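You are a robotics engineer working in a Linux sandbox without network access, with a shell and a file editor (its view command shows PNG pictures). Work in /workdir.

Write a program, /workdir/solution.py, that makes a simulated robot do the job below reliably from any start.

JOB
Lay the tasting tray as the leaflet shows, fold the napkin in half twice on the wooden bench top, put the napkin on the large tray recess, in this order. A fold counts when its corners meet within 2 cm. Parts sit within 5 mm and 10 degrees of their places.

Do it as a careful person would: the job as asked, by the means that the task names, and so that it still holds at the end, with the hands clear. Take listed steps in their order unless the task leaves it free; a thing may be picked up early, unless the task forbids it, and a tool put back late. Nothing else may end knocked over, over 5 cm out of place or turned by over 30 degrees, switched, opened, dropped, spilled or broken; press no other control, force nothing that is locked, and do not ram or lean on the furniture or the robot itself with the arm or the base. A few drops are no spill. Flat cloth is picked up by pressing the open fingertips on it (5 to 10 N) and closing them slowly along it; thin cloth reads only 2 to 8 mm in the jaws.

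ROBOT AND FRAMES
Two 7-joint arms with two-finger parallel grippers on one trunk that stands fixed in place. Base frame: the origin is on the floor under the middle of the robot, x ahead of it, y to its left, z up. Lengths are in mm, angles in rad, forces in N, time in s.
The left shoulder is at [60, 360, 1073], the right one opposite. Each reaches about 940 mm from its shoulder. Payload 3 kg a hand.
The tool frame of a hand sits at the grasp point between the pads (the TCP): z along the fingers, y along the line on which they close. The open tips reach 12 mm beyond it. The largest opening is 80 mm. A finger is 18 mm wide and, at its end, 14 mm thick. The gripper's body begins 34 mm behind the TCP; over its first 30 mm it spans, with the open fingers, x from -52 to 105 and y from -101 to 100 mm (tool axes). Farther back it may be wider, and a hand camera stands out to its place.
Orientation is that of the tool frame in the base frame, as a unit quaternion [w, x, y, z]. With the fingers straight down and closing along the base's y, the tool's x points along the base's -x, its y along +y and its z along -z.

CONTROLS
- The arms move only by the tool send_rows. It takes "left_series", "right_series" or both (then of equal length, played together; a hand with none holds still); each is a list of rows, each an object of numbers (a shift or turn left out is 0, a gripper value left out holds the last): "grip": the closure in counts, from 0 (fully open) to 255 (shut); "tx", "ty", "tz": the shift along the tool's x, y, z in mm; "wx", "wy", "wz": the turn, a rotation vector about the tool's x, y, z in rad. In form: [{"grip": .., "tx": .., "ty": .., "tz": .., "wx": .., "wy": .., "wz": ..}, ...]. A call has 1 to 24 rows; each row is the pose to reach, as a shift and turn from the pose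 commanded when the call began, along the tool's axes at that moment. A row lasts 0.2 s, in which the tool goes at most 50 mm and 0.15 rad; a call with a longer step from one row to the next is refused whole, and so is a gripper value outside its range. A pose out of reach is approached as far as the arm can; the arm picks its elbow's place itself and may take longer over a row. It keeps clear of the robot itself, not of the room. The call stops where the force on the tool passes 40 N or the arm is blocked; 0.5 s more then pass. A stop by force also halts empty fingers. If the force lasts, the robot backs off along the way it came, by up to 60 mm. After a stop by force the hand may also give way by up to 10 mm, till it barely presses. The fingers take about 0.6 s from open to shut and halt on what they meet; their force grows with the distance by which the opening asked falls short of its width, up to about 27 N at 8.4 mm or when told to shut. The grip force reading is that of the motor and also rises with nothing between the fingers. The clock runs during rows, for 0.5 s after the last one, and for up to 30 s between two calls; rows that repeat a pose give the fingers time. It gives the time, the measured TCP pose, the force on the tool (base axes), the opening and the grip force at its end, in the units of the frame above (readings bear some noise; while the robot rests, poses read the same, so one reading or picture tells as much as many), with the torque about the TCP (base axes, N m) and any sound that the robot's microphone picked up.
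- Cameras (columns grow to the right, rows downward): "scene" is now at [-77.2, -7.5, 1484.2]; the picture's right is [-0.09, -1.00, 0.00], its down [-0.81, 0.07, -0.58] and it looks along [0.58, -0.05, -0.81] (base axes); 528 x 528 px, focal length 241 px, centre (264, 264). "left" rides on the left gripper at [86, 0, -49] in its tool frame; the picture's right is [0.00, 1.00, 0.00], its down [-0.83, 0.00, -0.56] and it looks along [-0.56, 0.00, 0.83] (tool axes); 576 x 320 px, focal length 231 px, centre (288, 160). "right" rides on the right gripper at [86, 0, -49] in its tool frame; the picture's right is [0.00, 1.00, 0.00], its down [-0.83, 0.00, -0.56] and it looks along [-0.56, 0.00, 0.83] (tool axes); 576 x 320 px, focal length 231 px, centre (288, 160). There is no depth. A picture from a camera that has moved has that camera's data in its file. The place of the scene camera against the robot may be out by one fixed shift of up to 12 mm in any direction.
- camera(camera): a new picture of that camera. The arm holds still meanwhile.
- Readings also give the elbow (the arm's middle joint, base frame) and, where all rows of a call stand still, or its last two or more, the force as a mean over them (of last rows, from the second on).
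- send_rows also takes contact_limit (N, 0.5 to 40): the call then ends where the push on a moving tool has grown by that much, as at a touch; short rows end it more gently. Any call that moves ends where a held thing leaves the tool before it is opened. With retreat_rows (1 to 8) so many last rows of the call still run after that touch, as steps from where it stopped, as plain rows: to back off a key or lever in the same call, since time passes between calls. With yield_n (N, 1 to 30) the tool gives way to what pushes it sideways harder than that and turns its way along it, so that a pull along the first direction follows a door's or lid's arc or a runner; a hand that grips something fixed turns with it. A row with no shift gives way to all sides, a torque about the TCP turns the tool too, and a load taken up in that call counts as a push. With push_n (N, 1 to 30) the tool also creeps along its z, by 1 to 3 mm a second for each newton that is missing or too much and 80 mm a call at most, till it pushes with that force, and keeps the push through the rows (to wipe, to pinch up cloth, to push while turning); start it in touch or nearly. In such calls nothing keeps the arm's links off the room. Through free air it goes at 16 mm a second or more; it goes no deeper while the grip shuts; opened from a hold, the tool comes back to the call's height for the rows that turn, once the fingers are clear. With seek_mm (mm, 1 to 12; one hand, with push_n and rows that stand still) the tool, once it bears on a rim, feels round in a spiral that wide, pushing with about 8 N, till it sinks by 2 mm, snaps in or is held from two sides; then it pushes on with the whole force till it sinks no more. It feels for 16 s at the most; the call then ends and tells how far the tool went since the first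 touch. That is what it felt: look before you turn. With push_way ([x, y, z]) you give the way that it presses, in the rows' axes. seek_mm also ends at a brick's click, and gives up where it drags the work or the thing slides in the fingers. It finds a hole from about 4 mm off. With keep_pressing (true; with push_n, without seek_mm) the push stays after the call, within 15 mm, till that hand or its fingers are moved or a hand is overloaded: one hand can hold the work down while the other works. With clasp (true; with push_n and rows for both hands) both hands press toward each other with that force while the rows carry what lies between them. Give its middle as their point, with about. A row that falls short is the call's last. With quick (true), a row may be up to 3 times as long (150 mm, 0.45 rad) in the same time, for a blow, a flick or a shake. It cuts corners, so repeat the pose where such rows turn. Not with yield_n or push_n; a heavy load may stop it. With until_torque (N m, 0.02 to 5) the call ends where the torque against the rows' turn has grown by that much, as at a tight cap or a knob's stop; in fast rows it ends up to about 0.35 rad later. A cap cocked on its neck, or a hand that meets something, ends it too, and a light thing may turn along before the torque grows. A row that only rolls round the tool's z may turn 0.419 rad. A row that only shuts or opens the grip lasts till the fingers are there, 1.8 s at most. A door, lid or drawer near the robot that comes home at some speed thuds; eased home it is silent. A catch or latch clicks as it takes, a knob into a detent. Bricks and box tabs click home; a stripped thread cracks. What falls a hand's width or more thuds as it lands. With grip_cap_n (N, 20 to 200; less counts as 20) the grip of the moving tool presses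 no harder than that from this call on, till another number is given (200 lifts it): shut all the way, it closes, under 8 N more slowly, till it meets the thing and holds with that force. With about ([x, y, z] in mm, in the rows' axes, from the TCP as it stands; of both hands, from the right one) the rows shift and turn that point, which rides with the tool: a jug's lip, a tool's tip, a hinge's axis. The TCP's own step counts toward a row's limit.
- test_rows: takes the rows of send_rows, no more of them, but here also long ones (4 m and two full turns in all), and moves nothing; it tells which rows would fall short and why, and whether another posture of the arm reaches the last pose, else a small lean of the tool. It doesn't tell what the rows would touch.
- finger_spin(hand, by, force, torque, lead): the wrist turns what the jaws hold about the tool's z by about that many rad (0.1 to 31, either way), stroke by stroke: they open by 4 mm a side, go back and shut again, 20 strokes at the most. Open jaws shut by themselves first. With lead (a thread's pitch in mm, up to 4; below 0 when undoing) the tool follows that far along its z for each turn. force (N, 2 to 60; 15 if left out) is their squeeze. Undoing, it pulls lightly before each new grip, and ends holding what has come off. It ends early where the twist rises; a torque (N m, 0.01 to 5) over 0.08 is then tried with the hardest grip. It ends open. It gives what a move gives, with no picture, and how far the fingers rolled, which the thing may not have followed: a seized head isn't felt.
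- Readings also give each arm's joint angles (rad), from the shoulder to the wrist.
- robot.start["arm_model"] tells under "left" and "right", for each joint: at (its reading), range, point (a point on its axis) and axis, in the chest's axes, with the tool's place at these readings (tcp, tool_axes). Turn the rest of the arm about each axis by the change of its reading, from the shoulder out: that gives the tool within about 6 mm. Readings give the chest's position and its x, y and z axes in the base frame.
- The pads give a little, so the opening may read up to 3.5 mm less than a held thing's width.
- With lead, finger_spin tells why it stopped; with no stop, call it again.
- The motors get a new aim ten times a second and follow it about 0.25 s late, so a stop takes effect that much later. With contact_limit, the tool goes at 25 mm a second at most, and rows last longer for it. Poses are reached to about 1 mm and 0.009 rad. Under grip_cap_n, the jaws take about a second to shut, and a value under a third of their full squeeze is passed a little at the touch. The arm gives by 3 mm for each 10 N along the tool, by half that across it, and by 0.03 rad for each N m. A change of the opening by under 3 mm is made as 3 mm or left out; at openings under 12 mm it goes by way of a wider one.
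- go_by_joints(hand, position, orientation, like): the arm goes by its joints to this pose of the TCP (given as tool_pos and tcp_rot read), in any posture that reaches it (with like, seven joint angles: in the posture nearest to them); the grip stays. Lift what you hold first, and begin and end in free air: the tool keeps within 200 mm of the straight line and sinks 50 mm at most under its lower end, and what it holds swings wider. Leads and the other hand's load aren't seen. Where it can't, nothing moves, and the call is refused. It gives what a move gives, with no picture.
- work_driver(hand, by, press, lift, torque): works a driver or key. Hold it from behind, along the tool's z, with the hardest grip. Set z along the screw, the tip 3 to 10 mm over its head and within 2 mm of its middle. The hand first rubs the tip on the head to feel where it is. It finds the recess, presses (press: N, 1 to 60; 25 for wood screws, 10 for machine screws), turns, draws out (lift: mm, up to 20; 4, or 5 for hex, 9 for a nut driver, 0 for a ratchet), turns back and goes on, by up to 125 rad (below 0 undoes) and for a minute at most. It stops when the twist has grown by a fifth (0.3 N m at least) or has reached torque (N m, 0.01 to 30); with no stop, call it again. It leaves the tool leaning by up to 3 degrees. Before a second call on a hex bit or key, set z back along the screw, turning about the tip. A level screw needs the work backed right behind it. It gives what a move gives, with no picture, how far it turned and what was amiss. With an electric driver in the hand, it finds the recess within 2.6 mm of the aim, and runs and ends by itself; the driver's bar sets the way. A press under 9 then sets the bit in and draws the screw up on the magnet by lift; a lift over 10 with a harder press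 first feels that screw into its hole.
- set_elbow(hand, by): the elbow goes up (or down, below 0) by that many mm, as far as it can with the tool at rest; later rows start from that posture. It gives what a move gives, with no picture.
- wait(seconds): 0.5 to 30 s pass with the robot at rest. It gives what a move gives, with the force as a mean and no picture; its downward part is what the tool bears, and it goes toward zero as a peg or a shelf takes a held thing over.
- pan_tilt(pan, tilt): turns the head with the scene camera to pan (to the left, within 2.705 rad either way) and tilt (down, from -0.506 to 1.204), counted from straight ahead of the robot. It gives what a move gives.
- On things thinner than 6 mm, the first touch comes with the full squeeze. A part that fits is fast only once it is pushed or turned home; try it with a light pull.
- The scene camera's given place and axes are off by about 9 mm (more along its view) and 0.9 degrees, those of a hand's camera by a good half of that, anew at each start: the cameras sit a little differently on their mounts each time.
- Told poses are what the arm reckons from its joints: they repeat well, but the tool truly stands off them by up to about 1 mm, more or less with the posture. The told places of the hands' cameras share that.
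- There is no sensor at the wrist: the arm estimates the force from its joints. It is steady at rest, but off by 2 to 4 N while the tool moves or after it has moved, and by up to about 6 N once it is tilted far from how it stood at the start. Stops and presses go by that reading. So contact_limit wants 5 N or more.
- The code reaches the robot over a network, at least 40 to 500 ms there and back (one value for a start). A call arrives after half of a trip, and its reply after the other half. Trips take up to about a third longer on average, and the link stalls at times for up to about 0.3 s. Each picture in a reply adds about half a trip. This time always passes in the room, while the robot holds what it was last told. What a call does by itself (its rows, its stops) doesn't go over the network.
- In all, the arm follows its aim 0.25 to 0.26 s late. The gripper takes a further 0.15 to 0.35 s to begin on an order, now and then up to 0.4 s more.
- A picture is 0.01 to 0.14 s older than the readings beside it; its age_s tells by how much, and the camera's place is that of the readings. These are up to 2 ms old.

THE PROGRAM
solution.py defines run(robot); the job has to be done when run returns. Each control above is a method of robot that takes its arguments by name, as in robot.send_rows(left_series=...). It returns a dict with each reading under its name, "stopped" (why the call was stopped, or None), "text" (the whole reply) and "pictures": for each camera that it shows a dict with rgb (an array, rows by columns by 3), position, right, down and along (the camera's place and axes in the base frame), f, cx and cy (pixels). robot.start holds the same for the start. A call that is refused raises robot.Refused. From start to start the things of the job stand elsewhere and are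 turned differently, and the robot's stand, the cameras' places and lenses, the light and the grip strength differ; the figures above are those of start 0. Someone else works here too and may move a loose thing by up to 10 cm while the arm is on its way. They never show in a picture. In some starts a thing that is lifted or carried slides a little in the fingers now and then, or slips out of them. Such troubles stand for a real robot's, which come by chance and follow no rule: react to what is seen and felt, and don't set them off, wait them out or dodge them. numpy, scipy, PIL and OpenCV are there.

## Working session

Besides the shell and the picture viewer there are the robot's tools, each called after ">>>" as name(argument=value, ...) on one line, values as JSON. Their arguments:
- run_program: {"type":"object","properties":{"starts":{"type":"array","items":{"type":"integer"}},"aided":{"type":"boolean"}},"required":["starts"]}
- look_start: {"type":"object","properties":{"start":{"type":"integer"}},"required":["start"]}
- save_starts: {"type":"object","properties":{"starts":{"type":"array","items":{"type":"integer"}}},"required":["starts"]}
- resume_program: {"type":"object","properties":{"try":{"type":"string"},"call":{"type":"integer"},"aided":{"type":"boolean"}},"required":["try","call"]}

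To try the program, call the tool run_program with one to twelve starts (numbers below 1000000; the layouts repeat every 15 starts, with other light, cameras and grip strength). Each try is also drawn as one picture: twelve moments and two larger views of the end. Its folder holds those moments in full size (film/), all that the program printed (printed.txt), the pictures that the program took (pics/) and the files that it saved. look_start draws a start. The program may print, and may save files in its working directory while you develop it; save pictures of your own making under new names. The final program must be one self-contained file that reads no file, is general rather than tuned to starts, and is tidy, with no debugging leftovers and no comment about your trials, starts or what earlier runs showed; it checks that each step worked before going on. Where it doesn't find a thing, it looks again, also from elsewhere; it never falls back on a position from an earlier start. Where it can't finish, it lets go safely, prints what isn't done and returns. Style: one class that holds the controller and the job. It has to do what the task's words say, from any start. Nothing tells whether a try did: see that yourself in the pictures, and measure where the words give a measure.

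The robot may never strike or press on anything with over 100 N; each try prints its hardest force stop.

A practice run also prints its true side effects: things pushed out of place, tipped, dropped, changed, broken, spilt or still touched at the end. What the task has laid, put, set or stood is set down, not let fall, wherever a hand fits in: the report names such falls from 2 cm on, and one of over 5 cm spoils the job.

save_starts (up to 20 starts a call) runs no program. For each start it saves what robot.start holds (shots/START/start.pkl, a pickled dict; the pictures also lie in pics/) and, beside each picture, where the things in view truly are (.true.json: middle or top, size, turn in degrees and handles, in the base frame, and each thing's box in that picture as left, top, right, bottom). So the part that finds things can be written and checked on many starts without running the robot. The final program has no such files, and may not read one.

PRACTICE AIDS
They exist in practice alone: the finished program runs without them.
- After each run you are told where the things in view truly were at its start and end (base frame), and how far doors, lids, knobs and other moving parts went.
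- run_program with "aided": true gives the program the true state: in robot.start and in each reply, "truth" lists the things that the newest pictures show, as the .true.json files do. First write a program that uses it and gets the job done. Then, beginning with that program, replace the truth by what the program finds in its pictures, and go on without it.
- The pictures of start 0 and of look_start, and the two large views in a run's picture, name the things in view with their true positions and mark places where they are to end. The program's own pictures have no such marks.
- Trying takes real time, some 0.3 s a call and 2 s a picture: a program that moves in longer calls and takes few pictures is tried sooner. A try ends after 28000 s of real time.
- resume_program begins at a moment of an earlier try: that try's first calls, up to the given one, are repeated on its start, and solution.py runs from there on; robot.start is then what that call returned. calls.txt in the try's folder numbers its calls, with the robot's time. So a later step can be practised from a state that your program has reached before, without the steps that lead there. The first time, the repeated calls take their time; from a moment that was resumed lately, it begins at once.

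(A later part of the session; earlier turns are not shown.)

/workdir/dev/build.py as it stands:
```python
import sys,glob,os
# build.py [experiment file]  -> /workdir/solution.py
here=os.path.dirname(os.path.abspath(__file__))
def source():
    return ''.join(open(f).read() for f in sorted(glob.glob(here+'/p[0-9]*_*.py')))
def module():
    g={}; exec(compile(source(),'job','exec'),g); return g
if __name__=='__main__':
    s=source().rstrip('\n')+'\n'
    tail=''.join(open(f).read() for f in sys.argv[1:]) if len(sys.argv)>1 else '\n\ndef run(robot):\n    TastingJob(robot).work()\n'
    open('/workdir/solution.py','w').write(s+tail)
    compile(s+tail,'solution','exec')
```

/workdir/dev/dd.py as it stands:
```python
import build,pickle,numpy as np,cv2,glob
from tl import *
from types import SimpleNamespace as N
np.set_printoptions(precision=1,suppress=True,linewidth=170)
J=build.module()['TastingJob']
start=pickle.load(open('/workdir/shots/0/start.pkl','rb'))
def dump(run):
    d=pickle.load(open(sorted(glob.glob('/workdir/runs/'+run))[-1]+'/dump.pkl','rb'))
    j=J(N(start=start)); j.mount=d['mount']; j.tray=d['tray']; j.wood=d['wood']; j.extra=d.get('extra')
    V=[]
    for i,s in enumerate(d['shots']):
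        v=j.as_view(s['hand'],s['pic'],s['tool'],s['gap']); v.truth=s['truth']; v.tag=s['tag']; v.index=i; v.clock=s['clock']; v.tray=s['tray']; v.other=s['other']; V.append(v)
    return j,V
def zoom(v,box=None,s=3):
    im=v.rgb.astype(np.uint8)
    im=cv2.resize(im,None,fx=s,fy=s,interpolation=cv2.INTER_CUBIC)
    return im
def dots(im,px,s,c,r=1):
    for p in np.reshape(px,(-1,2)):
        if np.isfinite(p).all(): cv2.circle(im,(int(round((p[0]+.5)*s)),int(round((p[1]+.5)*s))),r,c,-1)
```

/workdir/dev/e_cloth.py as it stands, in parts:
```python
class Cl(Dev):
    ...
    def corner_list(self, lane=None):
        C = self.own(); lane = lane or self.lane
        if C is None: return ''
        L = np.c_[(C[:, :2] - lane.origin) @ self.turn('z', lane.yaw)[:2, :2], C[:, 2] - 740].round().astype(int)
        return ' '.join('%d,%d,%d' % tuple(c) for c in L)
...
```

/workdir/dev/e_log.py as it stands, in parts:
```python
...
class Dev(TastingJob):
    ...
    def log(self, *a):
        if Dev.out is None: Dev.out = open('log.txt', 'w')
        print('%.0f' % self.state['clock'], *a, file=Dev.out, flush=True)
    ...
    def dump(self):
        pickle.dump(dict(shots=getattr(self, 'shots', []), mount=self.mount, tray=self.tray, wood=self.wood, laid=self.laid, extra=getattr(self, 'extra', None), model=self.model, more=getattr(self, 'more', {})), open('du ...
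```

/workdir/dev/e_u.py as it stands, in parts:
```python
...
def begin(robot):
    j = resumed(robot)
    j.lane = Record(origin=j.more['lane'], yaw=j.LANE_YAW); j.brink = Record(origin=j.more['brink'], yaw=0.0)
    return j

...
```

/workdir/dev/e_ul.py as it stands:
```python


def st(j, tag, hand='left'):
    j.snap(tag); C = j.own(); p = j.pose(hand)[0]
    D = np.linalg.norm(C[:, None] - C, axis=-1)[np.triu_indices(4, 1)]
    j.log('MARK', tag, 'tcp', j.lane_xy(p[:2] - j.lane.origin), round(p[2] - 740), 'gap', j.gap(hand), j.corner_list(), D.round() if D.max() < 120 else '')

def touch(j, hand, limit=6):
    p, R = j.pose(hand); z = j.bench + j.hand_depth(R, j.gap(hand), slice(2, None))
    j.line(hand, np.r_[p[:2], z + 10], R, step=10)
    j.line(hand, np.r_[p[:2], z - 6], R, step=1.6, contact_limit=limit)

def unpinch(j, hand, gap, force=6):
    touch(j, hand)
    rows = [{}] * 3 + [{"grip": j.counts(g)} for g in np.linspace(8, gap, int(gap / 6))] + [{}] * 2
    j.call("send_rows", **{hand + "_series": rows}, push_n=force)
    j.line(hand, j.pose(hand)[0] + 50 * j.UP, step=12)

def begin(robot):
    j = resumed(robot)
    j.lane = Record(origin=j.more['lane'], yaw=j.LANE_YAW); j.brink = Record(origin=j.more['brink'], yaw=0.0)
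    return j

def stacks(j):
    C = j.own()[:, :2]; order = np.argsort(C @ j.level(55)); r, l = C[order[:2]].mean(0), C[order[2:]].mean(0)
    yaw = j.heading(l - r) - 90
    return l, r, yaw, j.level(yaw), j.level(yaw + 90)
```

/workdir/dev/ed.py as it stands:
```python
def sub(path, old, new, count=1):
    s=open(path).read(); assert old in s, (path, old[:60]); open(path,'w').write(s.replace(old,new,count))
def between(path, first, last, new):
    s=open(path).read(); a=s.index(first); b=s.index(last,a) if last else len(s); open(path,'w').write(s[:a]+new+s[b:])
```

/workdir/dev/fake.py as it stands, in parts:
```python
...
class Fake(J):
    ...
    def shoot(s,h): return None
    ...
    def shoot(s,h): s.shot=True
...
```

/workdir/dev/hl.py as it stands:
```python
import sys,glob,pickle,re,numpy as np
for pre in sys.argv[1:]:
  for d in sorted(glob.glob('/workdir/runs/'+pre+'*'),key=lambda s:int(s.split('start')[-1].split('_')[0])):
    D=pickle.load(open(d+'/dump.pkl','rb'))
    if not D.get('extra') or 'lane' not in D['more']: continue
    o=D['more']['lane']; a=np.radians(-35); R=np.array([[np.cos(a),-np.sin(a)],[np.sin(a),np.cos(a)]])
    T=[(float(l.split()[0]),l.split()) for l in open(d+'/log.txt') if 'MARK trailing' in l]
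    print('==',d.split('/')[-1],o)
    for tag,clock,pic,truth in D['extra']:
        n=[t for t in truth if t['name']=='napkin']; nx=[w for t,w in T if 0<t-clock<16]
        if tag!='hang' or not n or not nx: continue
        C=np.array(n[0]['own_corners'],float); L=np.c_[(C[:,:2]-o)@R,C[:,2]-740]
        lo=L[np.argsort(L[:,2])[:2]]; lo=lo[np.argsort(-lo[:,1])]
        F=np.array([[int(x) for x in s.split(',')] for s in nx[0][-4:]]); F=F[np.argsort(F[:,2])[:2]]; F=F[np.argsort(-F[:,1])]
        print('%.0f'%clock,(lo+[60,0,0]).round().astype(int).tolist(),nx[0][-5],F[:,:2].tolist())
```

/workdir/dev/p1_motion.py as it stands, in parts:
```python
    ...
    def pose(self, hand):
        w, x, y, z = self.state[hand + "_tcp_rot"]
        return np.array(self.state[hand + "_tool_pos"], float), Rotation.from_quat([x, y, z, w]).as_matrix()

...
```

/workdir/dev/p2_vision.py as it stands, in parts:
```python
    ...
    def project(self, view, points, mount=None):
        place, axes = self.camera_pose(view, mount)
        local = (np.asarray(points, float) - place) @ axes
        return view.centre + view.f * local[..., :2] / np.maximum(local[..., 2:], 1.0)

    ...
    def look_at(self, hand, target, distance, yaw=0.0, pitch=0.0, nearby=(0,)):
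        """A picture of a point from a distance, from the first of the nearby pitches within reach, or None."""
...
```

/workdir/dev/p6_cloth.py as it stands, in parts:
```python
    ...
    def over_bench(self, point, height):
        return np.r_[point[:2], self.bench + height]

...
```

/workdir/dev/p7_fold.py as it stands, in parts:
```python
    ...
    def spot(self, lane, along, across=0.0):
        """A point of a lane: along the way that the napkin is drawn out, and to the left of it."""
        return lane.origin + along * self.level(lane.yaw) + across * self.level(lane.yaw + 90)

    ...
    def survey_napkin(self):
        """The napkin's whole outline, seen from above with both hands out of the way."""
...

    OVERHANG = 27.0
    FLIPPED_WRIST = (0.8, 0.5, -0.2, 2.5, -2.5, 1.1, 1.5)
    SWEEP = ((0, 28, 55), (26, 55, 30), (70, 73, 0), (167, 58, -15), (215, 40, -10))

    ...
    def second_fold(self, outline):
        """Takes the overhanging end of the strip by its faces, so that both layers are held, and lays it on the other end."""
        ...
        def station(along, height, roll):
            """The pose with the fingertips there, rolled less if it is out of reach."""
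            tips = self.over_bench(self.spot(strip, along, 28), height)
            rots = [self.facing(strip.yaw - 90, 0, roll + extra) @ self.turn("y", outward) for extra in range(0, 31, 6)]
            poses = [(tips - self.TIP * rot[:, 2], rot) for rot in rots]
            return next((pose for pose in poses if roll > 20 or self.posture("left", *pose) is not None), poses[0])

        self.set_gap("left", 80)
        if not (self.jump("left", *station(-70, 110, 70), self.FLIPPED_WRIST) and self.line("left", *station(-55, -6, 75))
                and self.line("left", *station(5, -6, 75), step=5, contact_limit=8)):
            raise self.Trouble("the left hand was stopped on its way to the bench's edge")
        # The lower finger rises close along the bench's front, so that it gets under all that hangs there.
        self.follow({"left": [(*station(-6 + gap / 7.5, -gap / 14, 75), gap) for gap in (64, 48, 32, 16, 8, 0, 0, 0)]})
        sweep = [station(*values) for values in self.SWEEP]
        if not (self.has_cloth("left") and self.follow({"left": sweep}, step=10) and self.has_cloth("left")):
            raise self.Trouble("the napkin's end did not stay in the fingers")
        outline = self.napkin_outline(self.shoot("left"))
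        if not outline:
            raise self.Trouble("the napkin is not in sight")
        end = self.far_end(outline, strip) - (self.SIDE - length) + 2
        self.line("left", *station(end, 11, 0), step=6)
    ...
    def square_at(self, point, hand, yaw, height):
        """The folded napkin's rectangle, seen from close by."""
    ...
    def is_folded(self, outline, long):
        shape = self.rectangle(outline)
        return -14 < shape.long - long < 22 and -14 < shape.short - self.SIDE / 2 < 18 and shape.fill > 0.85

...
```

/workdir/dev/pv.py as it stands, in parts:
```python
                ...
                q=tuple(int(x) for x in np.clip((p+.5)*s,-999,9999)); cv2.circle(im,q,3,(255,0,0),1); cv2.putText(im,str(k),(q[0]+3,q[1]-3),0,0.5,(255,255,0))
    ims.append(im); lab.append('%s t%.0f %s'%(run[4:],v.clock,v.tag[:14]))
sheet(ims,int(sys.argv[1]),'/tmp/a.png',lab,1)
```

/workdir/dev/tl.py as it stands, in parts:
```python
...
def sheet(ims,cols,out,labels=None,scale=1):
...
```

```bash
cd /workdir/dev; cat p5_lay.py | head -330
```

```text
    # ------------------------------------------------------------------ looking round

    def calibrate(self):
        """Finds the tray and measures on it how the two hand cameras sit on their mounts."""
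        self.take_turn("right")
        hollows = list(self.HOLLOWS)
        found = []
        for camera in ((630, -220, 1070), (600, -60, 1070), (640, -400, 1070), (560, -220, 1120)):
            rot = self.facing(0, -15)
            if self.travel("right", np.array(camera) - rot @ self.CAMERA_IN_TOOL, rot):
                view = self.shoot("right")
                found += [(*self.search_tray(view, height), view) for height in (720, 750, 780)]
                if max(match for _, match, _ in found) > 0.62:
                    break
        tray, match, view = max(found, key=lambda entry: entry[1], default=(None, 0, None))
        if match < 0.45:
            raise self.Trouble("the tray is not in sight")
        views = [view]
        tray, _ = self.fit_tray(views, tray, hollows, "right", (8, 4))
        for spot, distance, yaw, pitch in (((-50, -90), 210, 0, -15), ((-20, -90), 200, 80, 0),
                                           ((-20, -90), 190, 0, 5), ((-20, -90), 200, -80, 0)):
            view = self.look_at("right", self.from_tray((*spot, 0), tray), distance, yaw, pitch, (0, 10, 20))
            if view is not None:
                views.append(view)
                tray, _ = self.fit_tray(views, tray, hollows, "right", (10, 5, 3))
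        tray, share = self.fit_tray(views, tray, hollows, "right", (4, 2), pads=True)
        if share < 0.7:
            raise self.Trouble("the tray could not be measured")
        self.tray = tray
        self.learn_wood(views[0])
        self.take_turn("left")
        others = []
        for spot, distance, yaw, pitch in (((-60, 330), 340, 0, -15), ((-30, 150), 290, -30, 12),
                                           ((-40, 170), 230, -70, 10)):
            view = self.look_at("left", self.from_tray((*spot, 0)), distance, yaw, pitch, (0, 8, 16, 24))
            if view is not None:
                others.append(view)
                self.fit_tray(views + others, tray, hollows, "left", (10, 6, 3))
        if not others:
            raise self.Trouble("the left hand cannot look at the tray")
        self.fit_tray(views + others, tray, hollows, "left", (4, 2), pads=True)
        self.learn_wood(others[0])
        for view in views + others:
            view.clear = self.clear_of_fingers(view)
        return [views[0], others[0]]

    def free_hollows(self):
        return [name for name in self.HOLLOWS if name not in self.laid]

    def move_tray(self, tray):
        """Enters a new place of the tray, which takes along what has been laid on it."""
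        tray = np.r_[tray[:2], self.tray[2], tray[3]]
        for part in self.laid.values():
            part.place = self.from_tray(self.to_tray(part.place), tray)
            part.rot = self.turn("z", tray[3] - self.tray[3]) @ part.rot
        self.tray = tray

    def track_tray(self, view):
        """Updates the tray's pose from a picture; tells whether the tray is about where it was."""
        tray, share = self.fit_tray([view], self.tray, self.free_hollows(), reaches=(7, 3, 2))
        if share > 0.6 and np.linalg.norm(tray[:2] - self.tray[:2]) < 12 and abs(tray[3] - self.tray[3]) < 3:
            self.move_tray(tray)
            return True
        return False

    def refind_tray(self, hand="right"):
        """Looks for the tray afresh, in case it has been moved."""
        spot, yaw = ((-40, -20, 0), 0) if hand == "right" else ((-30, 150, 0), -30)
        for distance, pitch in ((330, -12), (300, 0)) if hand == "right" else ((290, 12), (340, 20)):
            view = self.look_at(hand, self.from_tray(spot), distance, yaw, pitch, (0, 10, 20))
            if view is None:
                continue
            if self.track_tray(view):
                return
            tray, match = self.search_tray(view, self.tray[2])
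            tray, share = self.fit_tray([view], tray, self.free_hollows(), reaches=(8, 4, 2))
            if match > 0.4 and share > 0.6:
                self.move_tray(tray)
                return
        raise self.Trouble("the tray is not in sight")

    def tray_has_moved(self):
        """Has the left hand look for the tray while the right one is busy."""
        before = self.tray
        self.refind_tray("left")
        self.park("left")
        return np.abs(self.tray - before).max() > 3

    def nearer_hand(self, point):
        return "left" if point[1] > 20 else "right"

    def note_parts(self, view):
        """Enters the loose cakes and forks that a picture shows."""
        for name in self.CAKES:
            cake = None if name in self.laid else self.find_cake(view, name)
            if cake is not None and (name not in self.loose or cake.support > self.loose[name].support
                                     or np.linalg.norm(cake.place - self.loose[name].place) > 20):
                self.loose[name] = cake
        slots = [slot for slot in ("inner fork", "outer fork") if slot not in self.laid]
        forks = [fork for fork in self.find_forks(view) if not self.is_laid(fork)]
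        known = [self.loose[slot] for slot in slots if slot in self.loose]
        forks += [old for old in known if all(np.linalg.norm(old.place - new.place) > 15 for new in forks)]
        self.loose.update(zip(slots, forks))

    def is_laid(self, part):
        return any(np.linalg.norm(part.place - other.place) < 12 for other in self.laid.values())

    def search_for(self, slot):
        """Looks over the bench, from one place after another, until the part for this slot is found."""
        last = self.loose.pop(slot, None)
        spots = [self.from_tray((x, y, 0)) for x, y in ((-150, 380), (-150, 150), (-150, -120), (-20, 380),
                                                        (-20, -60), (-150, 520), (-220, 250), (-220, -120))]
        if last is not None:
            spots = [last.place] + sorted(spots, key=lambda spot: np.linalg.norm(spot - last.place))
        elif slot != "card":
            spots.sort(key=lambda spot: abs(spot[1] - self.tray[1] + (100 if "fork" in slot else -150)))
        for spot in spots:
            hand = self.nearer_hand(spot)
            self.take_turn(hand)
            spot = np.r_[spot[:2], self.bench + 20]
            view = self.look_at(hand, spot, 270, 0, 10 if slot == "card" else -12, (0, 10, 20))
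            if view is None:
                continue
            if slot == "card":
                card = self.find_card(view, spot, 190)
                self.loose.update({slot: card} if card is not None else {})
            else:
                self.note_parts(view)
            if slot in self.loose:
                return
        raise self.Trouble(f"the {slot} is not in sight")

    def spot_part(self, view, part):
        """The same part in a new picture, wherever near its last place it now is, or None."""
        if part.kind == "cake":
            return self.find_cake(view, part.name, part.place)
        if part.kind == "card":
            return self.find_card(view, part.place)
        forks = [fork for fork in self.find_forks(view) if not self.is_laid(fork)]
        fork = min(forks, key=lambda fork: np.linalg.norm(fork.place - part.place), default=None)
        if fork is not None and not fork.sure and fork.rot[:, 0] @ part.rot[:, 0] < -0.8:
            fork.rot = fork.rot @ self.turn("z", 180)
        return fork

    LYING_SLACK = {"cake": np.array([8, 8, 5, 7, 7, 20.0]), "fork": np.array([8, 8, 4, 0.3, 4, 20.0]),
                   "card": np.array([8, 8, 3, 0.5, 0.5, 20.0])}

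    def inspect(self, slot):
        """Measures a loose part from close by, from two sides."""
        for _ in range(3):
            if slot not in self.loose:
                self.search_for(slot)
            part = self.loose[slot]
            hand = self.nearer_hand(part.place)
            self.take_turn(hand)
            if part.kind == "card":
                angles = [(self.heading(part.rot[:, 0]) + yaw, 5) for yaw in (-25, 25, 0)]
            else:
                angles = ((-45, -8), (45, -8), (-100, -5), (100, -5), (0, -25))
            sightings = []
            for count, (yaw, pitch) in enumerate(angles):
                view = self.look_at(hand, part.place, 182, yaw, pitch, (0, 12, 24))
                seen = None if view is None else self.spot_part(view, part)
                if seen is not None:
                    sightings = (sightings if np.linalg.norm(seen.place - part.place) < 12 else []) + [(seen, view)]
                    part = self.loose[slot] = max(sightings, key=lambda sighting: sighting[0].support)[0]
                if sum(seen.support > 0.65 for seen, _ in sightings) >= 2 or (count >= 2 and not sightings):
                    break
            views = [view for _, view in sorted(sightings, key=lambda sighting: -sighting[0].support)]
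            if len(views) >= 2:
                self.loose[slot] = self.fit_part(part, views[:2], self.LYING_SLACK[part.kind], frame=part.rot)
                return self.loose[slot]
            if not views:
                self.search_for(slot)
        if slot in self.loose and views:
            return self.loose[slot]
        raise self.Trouble(f"the {slot} could not be measured")

    # ------------------------------------------------------------------ planning a grasp

    def surface_points(self, part):
        half = np.array(self.SHAPES[part.kind][0]) - (0.7 if part.kind == "cake" else 0)
        axes = [np.linspace(-h, h, 2 + int(h / 2.5)) for h in half]
        return part.place + np.array(list(itertools.product(*axes))) @ part.rot.T

    def obstacles(self, without=None, rim=True):
        """Points on all that a hand must keep clear of: the other parts, the leaflet and the tray's rim."""
        parts = [part for slot, part in {**self.loose, **self.laid}.items() if slot != without]
        fixed = [(135 + 0.55 * z, y, z) for z in range(0, 260, 20) for y in range(-150, 451, 20)]
        if rim:
            fixed += [(x, y, 5.0) for x in (-106, 106) for y in range(-210, 211, 6)]
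            fixed += [(x, y, 5.0) for y in (-209, 209) for x in range(-108, 109, 6)]
        return np.concatenate([self.from_tray(fixed)] + [self.surface_points(part) for part in parts])

    def holds(self, part):
        """The ways to hold a part, as (cost, TCP in the part's frame, tool orientation in the part's frame)."""
        if part.kind == "cake":
            options = [(0.25 * z, (0, 0, 6 + z), yaw, pitch) for z in (0, 4, 8, 12) for yaw in (0, 90, 180, 270)
                       for pitch in (0, 8, 16, 24, -8, -16, -24)]
        elif part.kind == "fork":
            options = [(0.05 * abs(x - 26) + yaw / 90, (x, 0, 9.5), yaw, pitch) for x in (33, 29, 27.5, 26, 24.5, 23, 16, 8, 0)
                       for yaw in (0, 180) for pitch in (0, 8, -8)]
        else:
            options = [(0.2 * z, (0, 0, 10 + z), yaw, pitch) for z in (0, 6, 12) for yaw in (90, -90)
                       for pitch in (0, 8, 16, 24, -8, -16, -24)]
        return [(cost + abs(pitch) / 8, np.array(spot, float), self.facing(yaw, pitch)) for cost, spot, yaw, pitch in options]

    @staticmethod
    def tool_for(place, rot, hold):
        """The tool's pose when a part that is held so has this pose."""
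        return place + rot @ hold[0], rot @ hold[1]

    WIDTH = {"cake": 41.5, "fork": 11.5, "card": 1.2}
    RELEASE_GAP = {"cake": 48.0, "fork": 16.0, "card": 14.0}
    # The room kept under a carried part, and the height of the plate that it may have to pass.
    HEADROOM = {"cake": 22.0, "fork": 15.0, "card": 22.0}
    PLATE = 6.5

    def seat(self, slot):
        """The pose of a part that sits in its hollow."""
        kind = "cake" if slot in self.CAKES else slot.split()[-1]
        x, y = self.HOLLOWS[slot][:2]
        part = self.new_part("fork" if kind == "fork" else slot,
                             self.from_tray((x - (27 if kind == "fork" else 0), y, self.STANCE[kind])), self.tray[3])
        return part

    def leaning_card(self, lean, shift):
        """The card's pose when it leans toward the robot on the near edge of its foot, at the slot's near wall."""
        x, y, half, _ = self.HOLLOWS["card"]
        pivot = (x - half + 0.4 + self.TRAY_DEPTH * np.tan(np.radians(lean)) + shift, y, 0.0)
        rot = self.turn("z", self.tray[3]) @ self.turn("y", -lean)
        return self.from_tray(pivot) + rot @ np.array([4.3, 0, self.STANCE["card"]]), rot

    def goals(self, slot, relay):
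        """Where a part may be put down, as (cost, place, orientation, lean): its seat, or else
        a spot in the large recess that both hands reach."""
        seat = self.seat(slot)
        if relay:
            spots = ((0, 102),) if seat.kind == "fork" else ((-70, 60), (-70, 100), (-70, 140))
            return [(abs(yaw) / 60 + y / 15, self.from_tray((x, y, self.STANCE[seat.kind])), self.turn("z", yaw), 0)
                    for x, y in spots for yaw in (range(-180, 180, 30) if seat.kind != "card" else (0, 25, -25))]
        if seat.kind == "card":
            return [((lean - 17) / 4, seat.place, seat.rot, lean) for lean in (17, 21, 25)]
        return [(0.0, seat.place, seat.rot @ self.turn("z", yaw), 0)
                for yaw in ((0, 90, 180, 270) if seat.kind == "cake" else (0,))]

    def reaches(self, hand, place, rot, lift):
        """The joint angles at a pose, if the hand can also rise from there; else None."""
        angles = self.posture(hand, place, rot)
        if angles is None or self.posture(hand, place + lift * self.UP, rot, angles) is None:
            return None
        return angles

    def plan_move(self, slot, hand, relay):
        """The best way for a hand to pick a part up and put it down, or None."""
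        part = self.loose[slot]
        tilted = part.kind != "card" and part.rot[2, 2] < np.cos(np.radians(4.5))
        rot = part.rot if tilted else self.turn("z", self.heading(part.rot[:, 0]))
        others, beside_goal = self.obstacles(slot), self.obstacles(slot, rim=False)
        width = self.WIDTH[part.kind]
        stands = [(0.0, part.place, rot, (5, 8, 14, 22))]
        if part.kind == "card":
            # Far out, the fingers can only come at a slant; they then tip the card onto the near edge of its foot.
            heel, tipped = np.array([4.3, 0, self.STANCE["card"]]), rot @ self.turn("y", -17)
            stands.append((12.0, part.place + (tipped - rot) @ heel, tipped, (46,)))
        options = []
        for (effort, middle, rot, extras), (cost, *hold) in itertools.product(stands, self.holds(part)):
            place, frame = self.tool_for(middle, rot, hold)
            if place[2] - self.hand_depth(frame, boxes=slice(0, 2)) < self.bench + 12:
                continue
            rooms = {width + extra: min(self.clearance(place, frame, width + extra, others), 6) for extra in extras}
            gap = max(rooms, key=lambda gap: rooms[gap] + gap / 6 if rooms[gap] > 0 else -gap)
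            room = rooms[gap]
            cost += effort + 0.5 * (6 - room) + (10 if room < 0 else 0) + (3 if gap < width + 6 else 0)
            for extra, there, turned, lean in self.goals(slot, relay):
                end, end_frame = self.tool_for(there, turned, hold)
                end_frame = self.turn(turned[:, 1], -lean) @ end_frame
                if part.kind == "cake" and not relay:
                    extra += abs(self.heading(-end_frame[:, 0])) / 60
                if part.kind == "fork" and not relay:
                    extra += max(3 - self.clearance(end, end_frame, self.RELEASE_GAP["fork"], beside_goal), 0)
                options.append(Record(cost=cost + extra, hold=hold, pick=(place, frame), gap=gap, tight=room < 0,
                                      goal=(there, turned), lean=lean, end=(end, end_frame)))
        postures = {}

        def posture(pose, lift):
            key = np.round(np.r_[pose[0], pose[1].ravel()], 2).tobytes()
            if key not in postures:
                postures[key] = self.reaches(hand, *pose, lift)
            return postures[key]

        for plan in sorted((plan for plan in options if plan.cost < 35), key=lambda plan: plan.cost):
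            first = posture(plan.pick, 70)
            if first is None or self.clearance(*plan.end, self.RELEASE_GAP[part.kind], beside_goal) < -0.5:
                continue
            last = posture(plan.end, 45)
            if last is not None and abs(last[6] - first[6]) < 3.9:
                return plan
        return None

    # ------------------------------------------------------------------ picking and placing

    def holding(self, hand, part):
        return abs(self.gap(hand) - self.WIDTH[part.kind] + 1) < 4.5 and self.state[hand + "_grasp_force"] > 5

    def between_fingers(self, rot):
        """The steepest way up that runs between the fingers."""
        return self.unit(self.UP - rot[2, 1] * rot[:, 1])

    def pick(self, slot, hand, plan):
        """Takes hold of a part; tells whether it was still there and is now in the fingers."""
        part = self.loose[slot]
        place, rot = plan.pick
        up = self.between_fingers(rot)
        self.take_turn(hand)
        self.set_gap(hand, 80)
        if not self.travel(hand, place + 70 * up, rot):
            return False
        view = self.shoot(hand)
        if part.kind != "card":
            seen = self.fit_part(part, [view], self.LYING_SLACK[part.kind] * [1, 1, 0.1, 0.1, 0.1, 1], (4, 2))
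            if (seen.support < 0.4 and not seen.pearls) or np.linalg.norm(seen.place - part.place) > 3.5:
                return False
            place = place + (seen.place - part.place) / 2
        self.follow({hand: [(place + 50 * up, rot, plan.gap), (place + 45 * up, rot, plan.gap)]})
        self.settle(hand, place + 45 * up, rot)
        if not self.line(hand, place, rot, step=2.5, contact_limit=8) and self.pose(hand)[0][2] > place[2] + 4.5:
            self.line(hand, place + 70 * up, rot)
            return False
        self.set_gap(hand, 0, grip_cap_n=20)
```

```bash
cd /workdir/dev; cat p5_lay.py | tail -n +331
```

```text
        self.call("wait", seconds=0.5)
        if not self.holding(hand, part):
            self.set_gap(hand, plan.gap)
            self.line(hand, place + 70 * up, rot)
            return False
        here, frame = self.pose(hand)
        plan.hold = (plan.hold[0] + plan.hold[1] @ (frame.T @ (here - place) * [1, 0, 1]), plan.hold[1])
        return True

    def held_part(self, hand, part, hold):
        """A part with the pose that it has if it is still held so."""
        place, frame = self.pose(hand)
        rot = frame @ hold[1].T
        return Record(**{**vars(part), "place": place - rot @ hold[0], "rot": rot})

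    def relief(self, without):
        """A function that gives the height of what stands at or close beside points, apart from one part."""
        cell, low = 2.0, np.array([-420.0, -480.0])
        cells = self.grid(low, (200, 800), cell, 0.0)[..., :2]
        heights = np.where((np.abs(cells) < self.TRAY_HALF).all(-1), self.TRAY_DEPTH, self.PLATE - self.TRAY_BASE)

        def indices(points):
            found = ((self.to_tray(points)[..., :2] - low) / cell).round().astype(int)
            return tuple(np.moveaxis(np.clip(found, 0, np.array(heights.shape) - 1), -1, 0))

        points = self.obstacles(without, rim=False)
        np.maximum.at(heights, indices(points), points[:, 2] - self.tray[2])
        heights = cv2.dilate(heights, cv2.getStructuringElement(cv2.MORPH_ELLIPSE, (9, 9))) + self.tray[2]
        return lambda points: heights[indices(points)]

    def underside(self, part, hold):
        """Points under the hand and under the part that it holds (tool frame), and the room that each needs."""
        hand = [(x, y, high[2]) for low, high in self.hand_boxes(self.WIDTH[part.kind])
                for x in np.linspace(low[0], high[0], 2 + int((high[0] - low[0]) / 12))
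                for y in np.linspace(low[1], high[1], 2 + int((high[1] - low[1]) / 12))]
        shape = (self.surface_points(part) - part.place) @ part.rot
        shape = np.unique(shape[:, :2].round(), axis=0)
        if part.kind == "fork":
            shape = np.r_[shape[::2], shape[::2] + [54, 0]]
        held = (np.c_[shape, np.full(len(shape), -self.STANCE[part.kind])] - hold[0]) @ hold[1]
        return np.r_[hand, held], np.r_[np.full(len(hand), 3.0), np.full(len(held), self.HEADROOM[part.kind])]

    def turning(self, hand, place, rot):
        """Orientations from the hand's present one to another, the way round that the wrist allows."""
        frame, wrist = self.pose(hand)[1], self.posture(hand, place, rot)
        change = self.heading(rot[:, 1]) - self.heading(frame[:, 1])
        expected = 0.0 if wrist is None else np.degrees(wrist[6] - self.joints(hand)[6]) * self.WRIST_SENSE[hand]
        change = expected + self.wrap(change - expected)
        rest = Rotation.from_matrix((self.turn("z", change) @ frame).T @ rot).as_rotvec()
        return [self.turn("z", t * change) @ frame @ cv2.Rodrigues(t * rest)[0]
                for t in np.linspace(0, 1, 2 + int(abs(change) / 12))]

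    def route(self, slot, hand, hold, place, rot):
        """The lowest way for a held part to a pose of the tool: to a spot with room to turn, then in from one side."""
        part, (here, frame) = self.loose[slot], self.pose(hand)
        relief, (points, room) = self.relief(slot), self.underside(part, hold)
        upright = self.turn("z", self.heading((rot @ hold[1].T)[:, 0])) @ hold[1]
        turns = self.turning(hand, place, rot if part.kind != "card" else upright)

        def leg(start, end, rots):
            spots = np.linspace(start, end, max(len(rots), 2 + int(np.linalg.norm((end - start)[:2]) / 10)))
            rots = np.array([rots[int(t)] for t in np.linspace(0.5, len(rots) - 0.5, len(spots))])
            offsets = np.einsum("kij,nj->kni", rots, points)
            needs = (relief(spots[:, None] + offsets) + room - offsets[..., 2]).max(1)
            return [(np.r_[spot[:2], need], rot) for spot, need, rot in zip(spots, needs, rots)]

        def within_reach(way):
            return all(self.posture(hand, *way[k]) is not None for k in {0, len(way) // 2, -1})

        goal, lean = self.to_tray(place), Rotation.from_matrix(turns[-1].T @ rot).as_rotvec()
        leaning = [turns[-1] @ cv2.Rodrigues(t * lean)[0] for t in np.linspace(0, 1, 6)]
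        pivots = [here] + [self.from_tray((x, y, 0)) for x in (-215, -165, -45, 0)
                           for y in (goal[1], goal[1] - 75, 60, 110, self.to_tray(here)[1])]
        outs = [leg(here, pivot, turns[:1]) + spin for pivot in pivots if within_reach(spin := leg(pivot, pivot, turns))]
        ways = [leg(here, place, turns + leaning)]
        for shift in ((0, 0, 0), (-60, 0, 0), (-150, 0, 0), (0, -70, 0), (0, 80, 0), (0, 125, 0), (-20, 125, 0)):
            entry = self.from_tray(goal + shift)
            for before, after in [(leaning, leaning[-1:])] + [(leaning[:1], leaning)] * (part.kind == "card"):
                last = leg(entry, place, after)
                if within_reach(last):
                    ways += [out + leg(out[-1][0], entry, before) + last for out in outs]

        def cost(way):
            heights = np.array([spot[2] for spot, _ in way]) - self.bench - hold[0][2] - self.STANCE[part.kind]
            slants = [1 - (turned @ hold[1].T)[2, 2] for _, turned in way]
            return heights.max() + np.sum(heights + 10) / 120 + 6 * np.sum(slants)

        ways.sort(key=cost)
        return next((way for way in ways[:25] if all(self.posture(hand, *pose) is not None for pose in way[::4])), ways[0])

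    def carry(self, slot, hand, hold, place, rot):
        """Carries a held part to a pose of the tool, close over what is under it so that it cannot fall far."""
        part, (here, frame) = self.loose[slot], self.pose(hand)
        way = self.route(slot, hand, hold, place, rot)
        heights = ndimage.maximum_filter1d([spot[2] for spot, _ in way[:-1]] + [max(place[2], way[-1][0][2])], 5)
        poses = [(np.r_[spot[:2], height], turned) for (spot, turned), height in zip(way, heights)]
        poses = [((here + poses[0][0]) / 2, frame)] + poses[:-1:2] + poses[-1:]
        for first in range(0, len(poses), 10):
            if not self.follow({hand: poses[first:first + 10]}, step=30) or not self.holding(hand, part):
                raise self.Trouble(f"the {part.name} did not get to its place in the fingers")

    def fork_hold(self, view, part, hold):
        """How a fork lies in the fingers by the hand's own picture, as it may have slid along them."""
        place, frame = view.tool
        held = self.held_part(view.hand, part, hold)
        fits = [self.fit_part(Record(**{**vars(held), "place": held.place + shift * held.rot[:, 0]}), [view],
                              np.array([8, 0.3, 0.5, 0.2, 1, 0.3]), (4, 2), held.rot) for shift in range(-36, 37, 9)]
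        fit = max(fits, key=lambda fit: self.overlap(view, fit))
        slide = (fit.place - held.place) @ held.rot[:, 0]
        return hold if abs(slide) < 3 or fit.support < 0.5 else (hold[0] - [slide, 0, 0], hold[1])

    def overlap(self, view, part):
        """How well a part's shape covers the pixels of its colour."""
        mask = np.zeros(view.clear.shape, np.float32)
        pixels = self.project(view, part.place + self.hull_points(part.kind) @ part.rot.T)
        cv2.fillConvexPoly(mask, cv2.convexHull(np.round(pixels).astype(np.int32)), 1.0)
        return float(np.sum(mask * view.clear * (self.likeness(view, part.name) - 0.4)))

    def put_down(self, slot, hand, plan, relay):
        """Carries a held part to its goal, sets it down there and lets go."""
        part = self.loose[slot]
        turned = self.turn("z", self.tray[3]).T @ plan.goal[1]
        hover = self.HEADROOM[part.kind] + (5 if part.kind != "card" else 10)

        def target(lift):
            if plan.lean:
                place, rot = self.leaning_card(plan.lean, 2.5)
            else:
                place = plan.goal[0] if relay else self.seat(slot).place
                rot = self.turn("z", self.tray[3]) @ turned
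            return self.tool_for(place + lift * rot[:, 2], rot, plan.hold)

        self.carry(slot, hand, plan.hold, *target(hover))
        for _ in range(3):
            view = self.shoot(hand)
            if not self.holding(hand, part):
                raise self.Trouble(f"the {part.name} slipped out of the fingers")
            if not self.track_tray(view) and not relay and self.tray_has_moved():
                self.carry(slot, hand, plan.hold, *target(hover))
                view = self.shoot(hand)
                self.track_tray(view)
            if part.kind == "fork":
                plan.hold = self.fork_hold(view, part, plan.hold)
            if not relay and self.clearance(*target(0), self.WIDTH[part.kind], self.obstacles(slot, rim=False)) < -2:
                return self.put_aside(slot, hand, plan)
            self.settle(hand, *target(hover), within=0.4)
            self.line(hand, *target(1.0 if part.kind == "fork" else -0.5), step=1.3, contact_limit=7)
            here, frame = self.pose(hand)
            upright = self.held_part(hand, part, plan.hold).rot[:, 2]
            early = (here - target(0)[0]) @ upright - (3.0 if plan.lean else 0.0)
            if early < 5.5 or part.kind == "fork":
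                break
            # It touched down too soon: it has slid out along the fingers.
            plan.hold = (plan.hold[0] + (early + 1) * plan.hold[1][:, 2] / plan.hold[1][2, 2], plan.hold[1])
            hover = 9
            self.line(hand, here + hover * upright, frame, step=4)
        if plan.lean:
            # The foot's far edge rests on the slot's far rim: drawn back to the near wall, it drops in.
            here = here + self.turn("z", self.tray[3]) @ [-4.0, 0, 0.3]
            self.line(hand, here, frame, step=0.8)
            self.line(hand, here - 4.5 * upright, frame, step=0.6, contact_limit=7)
        self.set_gap(hand, self.RELEASE_GAP[part.kind])
        here, frame = self.pose(hand)
        self.loose[slot] = self.held_part(hand, part, plan.hold)
        if plan.lean:
            self.loose[slot] = self.seat(slot)
            here = self.tool_for(self.seat(slot).place, self.seat(slot).rot, plan.hold)[0]
            self.line(hand, here, frame, step=3)
        self.line(hand, here + 35 * self.UP, frame, step=8)
        self.line(hand, here + 60 * self.UP, frame)
        return not relay

    def put_aside(self, slot, hand, plan):
        """Sets a part that cannot be seated as it is held down in the large recess, to be taken afresh."""
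        part = self.seat(slot)
        plan.goal, plan.lean = (self.from_tray((-35, 60, self.STANCE[part.kind])), plan.goal[1]), 0
        return self.put_down(slot, hand, plan, True)

    def look_at_seat(self, place, pitch, distance):
        views = [self.look_at("right", place, distance, yaw, pitch, (0, 12, 24)) for yaw in (-25, 25)]
        views = [view for view in views if view is not None]
        if not views or not self.track_tray(views[-1]):
            self.refind_tray()
        return views

    def measure_seated(self, slot, views):
        """A part fitted to the pictures at its hollow, and whether it sits in it."""
        seat = self.seat(slot)
        slack = np.array([8, 8, 2, 8, 8, 10.0]) if seat.kind != "fork" else np.array([8, 8, 3, 1, 6, 10.0])
        part = self.fit_part(seat, views, slack, (6, 3, 2, 2))
        top = self.SHAPES[seat.kind][0][2] * (part.rot[:, 2] - self.UP) * (seat.kind == "cake")
        off = (part.place + top - seat.place) @ seat.rot
        askew = np.degrees(Rotation.from_matrix(seat.rot.T @ part.rot).magnitude())
        seen = part.support > 0.45 or (part.kind == "cake" and part.pearls == len(views) > 0)
        return part, bool(seen and np.abs(off[:2]).max() < 3.1 and abs(off[2]) < 2.5 and askew < 5.5)

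    def check_seated(self, slot):
        """Looks whether a part sits in its hollow, and enters it as laid or loose."""
        self.laid[slot] = self.seat(slot)
        views = self.look_at_seat(self.seat(slot).place, *((12, 190) if slot == "card" else (-5, 170)))
        part, sits = self.measure_seated(slot, views)
        del self.laid[slot]
        self.loose.pop(slot, None)
        (self.laid if sits else self.loose)[slot] = part
        return sits

    def check_tray(self):
        """Looks over all that has been laid, and lays again what no longer sits in its hollow."""
        self.take_turn("right")
        views = self.look_at_seat(self.from_tray((-10, -110, 20)), 5, 235)
        for slot in list(self.laid):
            if not self.measure_seated(slot, views)[1] and not self.check_seated(slot):
                self.lay(slot)

    def let_go(self, hand):
        """Sets down whatever the hand still holds, opens it and lifts it clear."""
        here, frame = self.pose(hand)
        if self.state[hand + "_grasp_force"] > 5 and self.gap(hand) > 0.5:
            self.line(hand, np.r_[here[:2], self.bench + self.hand_depth(frame) + 1], frame, step=5, contact_limit=7)
        self.set_gap(hand, min(self.gap(hand) + 14, 80))
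        here, frame = self.pose(hand)
        self.line(hand, np.r_[here[:2], max(here[2], self.bench + 130)], frame, step=20)
        self.set_gap(hand, 80)

    def lay(self, slot):
        """Brings one part into its hollow, by way of the large recess where one grasp will not do."""
        for _ in range(7):
            self.inspect(slot)
            options = [(self.plan_move(slot, "right", False), "right", False)]
            if options[0][0] is None or options[0][0].tight:
                options += [(self.plan_move(slot, hand, True), hand, True) for hand in self.HANDS]
            options = [option for option in options if option[0] is not None]
            if not options:
                raise self.Trouble(f"the {slot} is out of reach")
            plan, hand, relay = min(options, key=lambda option: (option[0].tight, option[2], option[0].cost))
            if not self.pick(slot, hand, plan):
                continue
            try:
                if self.put_down(slot, hand, plan, relay) and self.check_seated(slot):
                    return
            except self.Trouble:
                self.loose[slot] = self.held_part(hand, self.loose[slot], plan.hold)
                self.let_go(hand)
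                self.take_turn("right")
                self.refind_tray()
        raise self.Trouble(f"the {slot} does not sit in its place")

    def lay_tray(self, views):
        """The leaflet's steps: the four cakes, the card, the two forks."""
        for view in views:
            self.note_parts(view)
        for slot in self.CAKES + ("card",):
            if slot not in self.loose:
                self.search_for(slot)
        while cakes := [name for name in self.CAKES if name not in self.laid]:
            plans = {name: self.plan_move(name, "right", False) for name in cakes if name in self.loose}
            # Those at the back go first, as they are not to be carried over the others.
            self.lay(min(cakes, key=lambda name: (plans[name].cost if plans.get(name) else 20) - self.HOLLOWS[name][0] / 12))
        for slot in ("card", "inner fork", "outer fork"):
            self.lay(slot)
        self.check_tray()
```

```bash
cd /workdir/dev
cat e_ul.py - > e_u.py <<'E'

class F2(Cl):
    SWEEP = ((0, 18, 50), (18, 28, 15), (45, 32, -20), (90, 38, -35), (170, 42, -25), (215, 36, -10))
    def follow(self, paths, **k):
        if k.get('step') == 10 and len(paths.get('left', [])) == len(self.SWEEP):
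            self.look_at('right', self.over_bench(self.spot(self.brink, 90, 45), 20), 330, 70, 62, (0, -8, -16))
            self.shoot('right'); self.shoot('left')
            for p in paths['left']:
                ok = super().follow({'left': [p]}, **k); self.shoot('right'); self.shoot('left')
                self.log('MARK sweep', self.pose('left')[0], self.corner_list(self.strip))
            return ok
        return super().follow(paths, **k)

def run(robot):
    j = begin(robot); j.__class__ = F2
    try:
        o = j.survey_napkin(); j.is_folded(o, 304)
        j.second_fold(o); j.shoot('right')
        o = j.square_at(j.spot(j.brink, 200, 45), 'left', 0, 4); j.is_folded(o, 152)
    except Exception:
        j.log(traceback.format_exc())
    j.dump()
E
python3 mr.py x e_u.py 042_start1@139
```

```text
042_start1 (139, 290.8, 'camera')
```

>>> resume_program(try="042_start1", call=139, aided=true)

```text
start 1: the program ran to its end; ended at 384 s after 52 calls; force stops 0; side effects: tas brown is still touched; picture: runs/043_start1/film.png
truly, at the start (base frame, mm): tasting tray middle [841.0, -161.0, 747.0], turned -91.0 degrees; flavour card middle [689.0, 194.0, 773.0], turned -77.0 degrees; iced petit four middle [628.0, -146.0, 763.0], turned 91.0 degrees; iced petit four middle [603.0, 19.0, 761.0], turned -89.0 degrees; iced petit four middle [671.0, -231.0, 763.0], turned 85.0 degrees; iced petit four middle [628.0, -49.0, 763.0], turned 78.0 degrees; cake fork middle [594.0, -339.0, 746.0], turned 163.0 degrees; cake fork middle [692.0, -365.0, 746.0], turned 1.0 degrees; napkin middle [769.0, 231.0, 757.0], its own corners [[746.0, 321.0, 742.0], [732.0, 242.0, 749.0], [831.0, 117.0, 741.0], [781.0, 278.0, 761.0]], 25%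 lying open; wooden bench top top [874.0, 370.0, 740.0], turned -90.0 degrees; large tray recess top [843.0, -59.0, 749.0], turned -91.0 degrees; clothes peg middle [642.0, 395.0, 748.0], turned -10.0 degrees; sample plate middle [654.0, -90.0, 743.0], turned -91.0 degrees
truly, at the end (base frame, mm): tasting tray middle [841.0, -161.0, 747.0], turned -91.0 degrees; iced petit four middle [603.0, 19.0, 761.0], turned -89.0 degrees; iced petit four middle [633.0, -48.0, 763.0], turned 76.0 degrees; cake fork middle [594.0, -339.0, 746.0], turned 163.0 degrees; cake fork middle [692.0, -365.0, 746.0], turned 1.0 degrees; napkin middle [763.0, 241.0, 746.0], its own corners [[840.0, 311.0, 754.0], [772.0, 296.0, 754.0], [839.0, 310.0, 741.0], [836.0, 315.0, 742.0]], 24% lying open; wooden bench top top [874.0, 370.0, 740.0], turned -90.0 degrees; large tray recess top [843.0, -59.0, 749.0], turned -91.0 degrees; sample plate middle [654.0, -90.0, 743.0], turned -92.0 degrees; clothes peg middle [642.0, 395.0, 748.0], turned -10.0 degrees
```

```bash
cd /workdir/dev; cat /workdir/runs/043_start1/log.txt | cut -c1-150; cat > lr.py <<'E'
import sys
from dd import *
# lr.py RUN cols scale hand(l/r/b) t0 t1 [crop x0 y0 x1 y1]: a run's pictures in order, upright, with true corners
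j,V=dump(sys.argv[1]); s=float(sys.argv[3]); ims=[];lab=[]
for v in V:
    if (sys.argv[4]=='b' or v.hand[0]==sys.argv[4]) and float(sys.argv[5])<=v.clock<=float(sys.argv[6]):
        im=np.clip(zoom(v,s=s)*(200/np.percentile(v.rgb[...,0],85)),0,255).astype(np.uint8)
        for tt in v.truth:
            if tt['name']=='napkin':
                for k,p in enumerate(j.project(v,np.array(tt['own_corners'],float))):
                    q=tuple(int(x) for x in np.clip((p+.5)*s,-999,9999)); cv2.circle(im,q,3,(255,0,0),1); cv2.putText(im,str(k),(q[0]+3,q[1]-3),0,0.5,(255,255,0))
        if len(sys.argv)>7:
            x0,y0,x1,y1=[int(float(a)*s) for a in sys.argv[7:11]]; im=im[y0:y1,x0:x1]
        ims.append(np.ascontiguousarray(im)); lab.append('t%.0f %s'%(v.clock,v.hand[0]))
sheet(ims,int(sys.argv[2]),'/tmp/a.png',lab,1); print(len(ims))
E
python3 lr.py 043_start1 3 1.8 r 0 999 140 60 430 230
```

```text
303 MARK folded 304 True 321x149 fill 0.91 [6 6]
303 STEP second_fold
312 touch [(np.float64(2.0), 0.3)]
324 MARK strip [550.  230.1] 1.8 len 278 -20,72,-9 -12,71,-25 285,71,1 279,70,2
347 MARK sweep [539.8 255.3 763.4] -18,75,25 -20,57,2 282,70,1 275,69,2
350 MARK sweep [564.1 255.5 779.4] 15,75,46 -5,57,28 282,70,1 276,69,2
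354 MARK sweep [599.  256.5 783.2] 53,76,47 27,58,46 282,70,1 276,69,2
357 MARK sweep [645.6 258.4 787.8] 106,77,49 78,61,55 282,70,1 276,69,2
360 MARK sweep [723.6 261.6 792.2] 182,77,56 153,60,57 282,70,1 276,69,2
364 MARK sweep [766.6 262.1 787.6] 222,77,54 195,59,46 282,70,1 276,69,2
364 MARK far 278 gap 3.0 222,77,54 195,59,46 282,70,1 276,69,2
377 MARK f2 done 292,72,14 224,59,14 291,71,1 289,76,2
383 MARK square [-83. 295.] 1 162x154 [ 6 13 13 68 70 70] tray [ 840.9 -161.    -1.2]
383 MARK folded 152 True 162x154 fill 0.92 [ 6 13 13 68 70 70]
9
```

View /tmp/a.png

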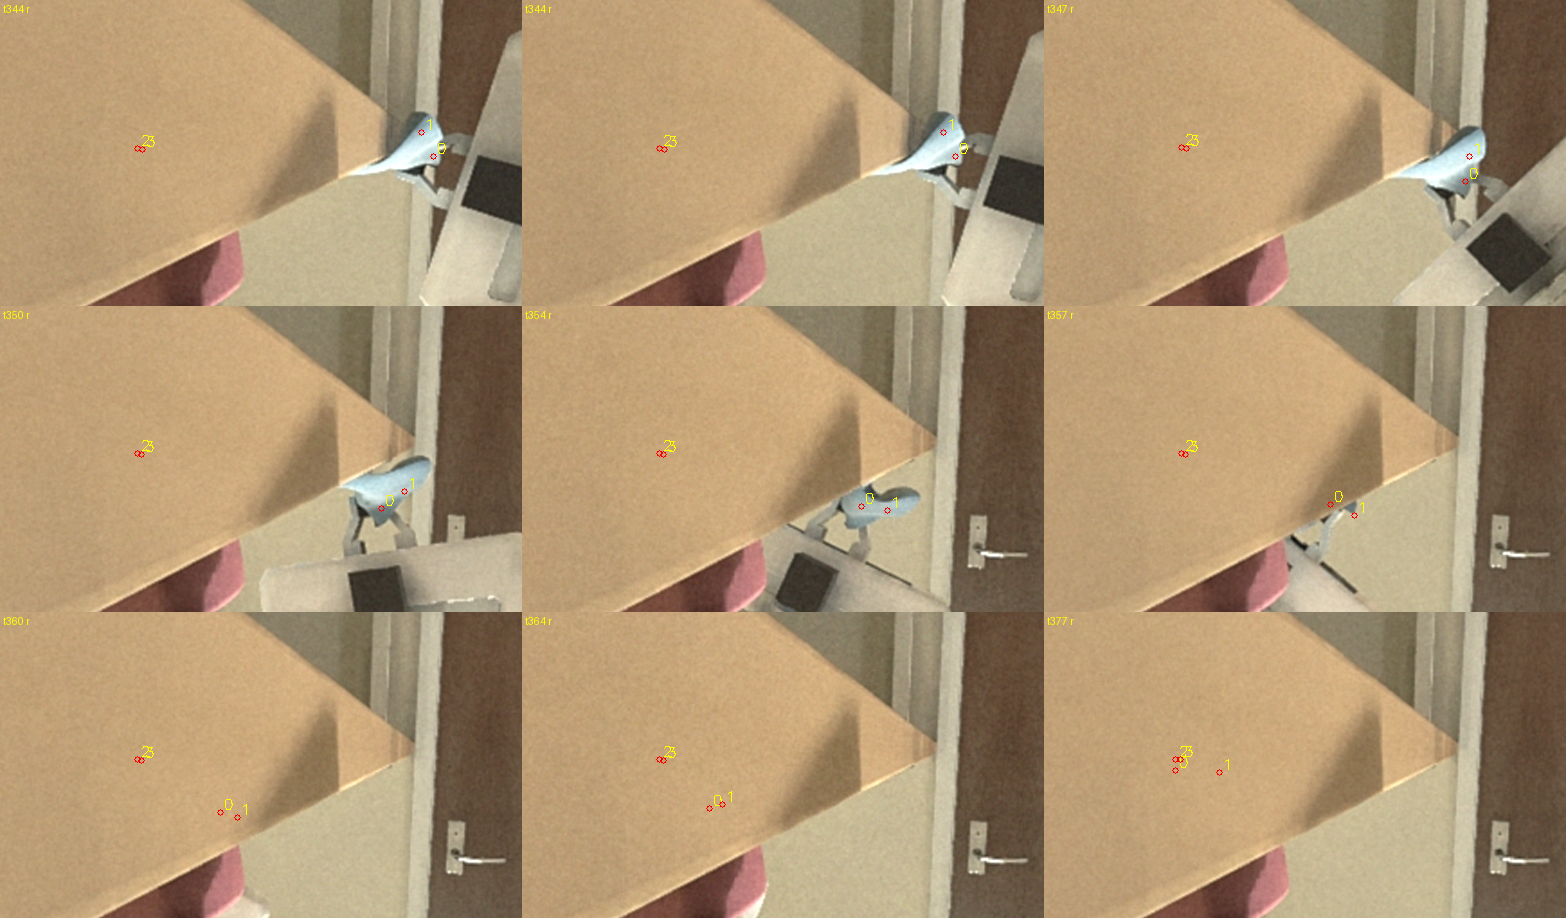

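```bash
cd /workdir/dev; python3 - <<'E'
from ed import *
sub('p7_fold.py','''    OVERHANG = 27.0
''','''    OVERHANG = 27.0
    GRIP_ASIDE = 56.0
''')
sub('p7_fold.py','self.spot(strip, along, 28)','self.spot(strip, along, self.GRIP_ASIDE)')
sub('p7_fold.py','station(-6 + gap / 7.5,','station(-4 + gap / 7.5,')
sub('p7_fold.py','((0, 28, 55), (26, 55, 30), (70, 73, 0), (167, 58, -15), (215, 40, -10))','((0, 18, 50), (18, 28, 15), (45, 32, -20), (90, 38, -35), (170, 42, -25), (215, 36, -10))')
E
sed -i 's/330, 70, 62, (0, -8, -16))/360, 60, 22, (0, 8, 16))/' e_u.py; python3 mr.py x e_u.py 042_start1@139
```

```text
042_start1 (139, 290.8, 'camera')
```

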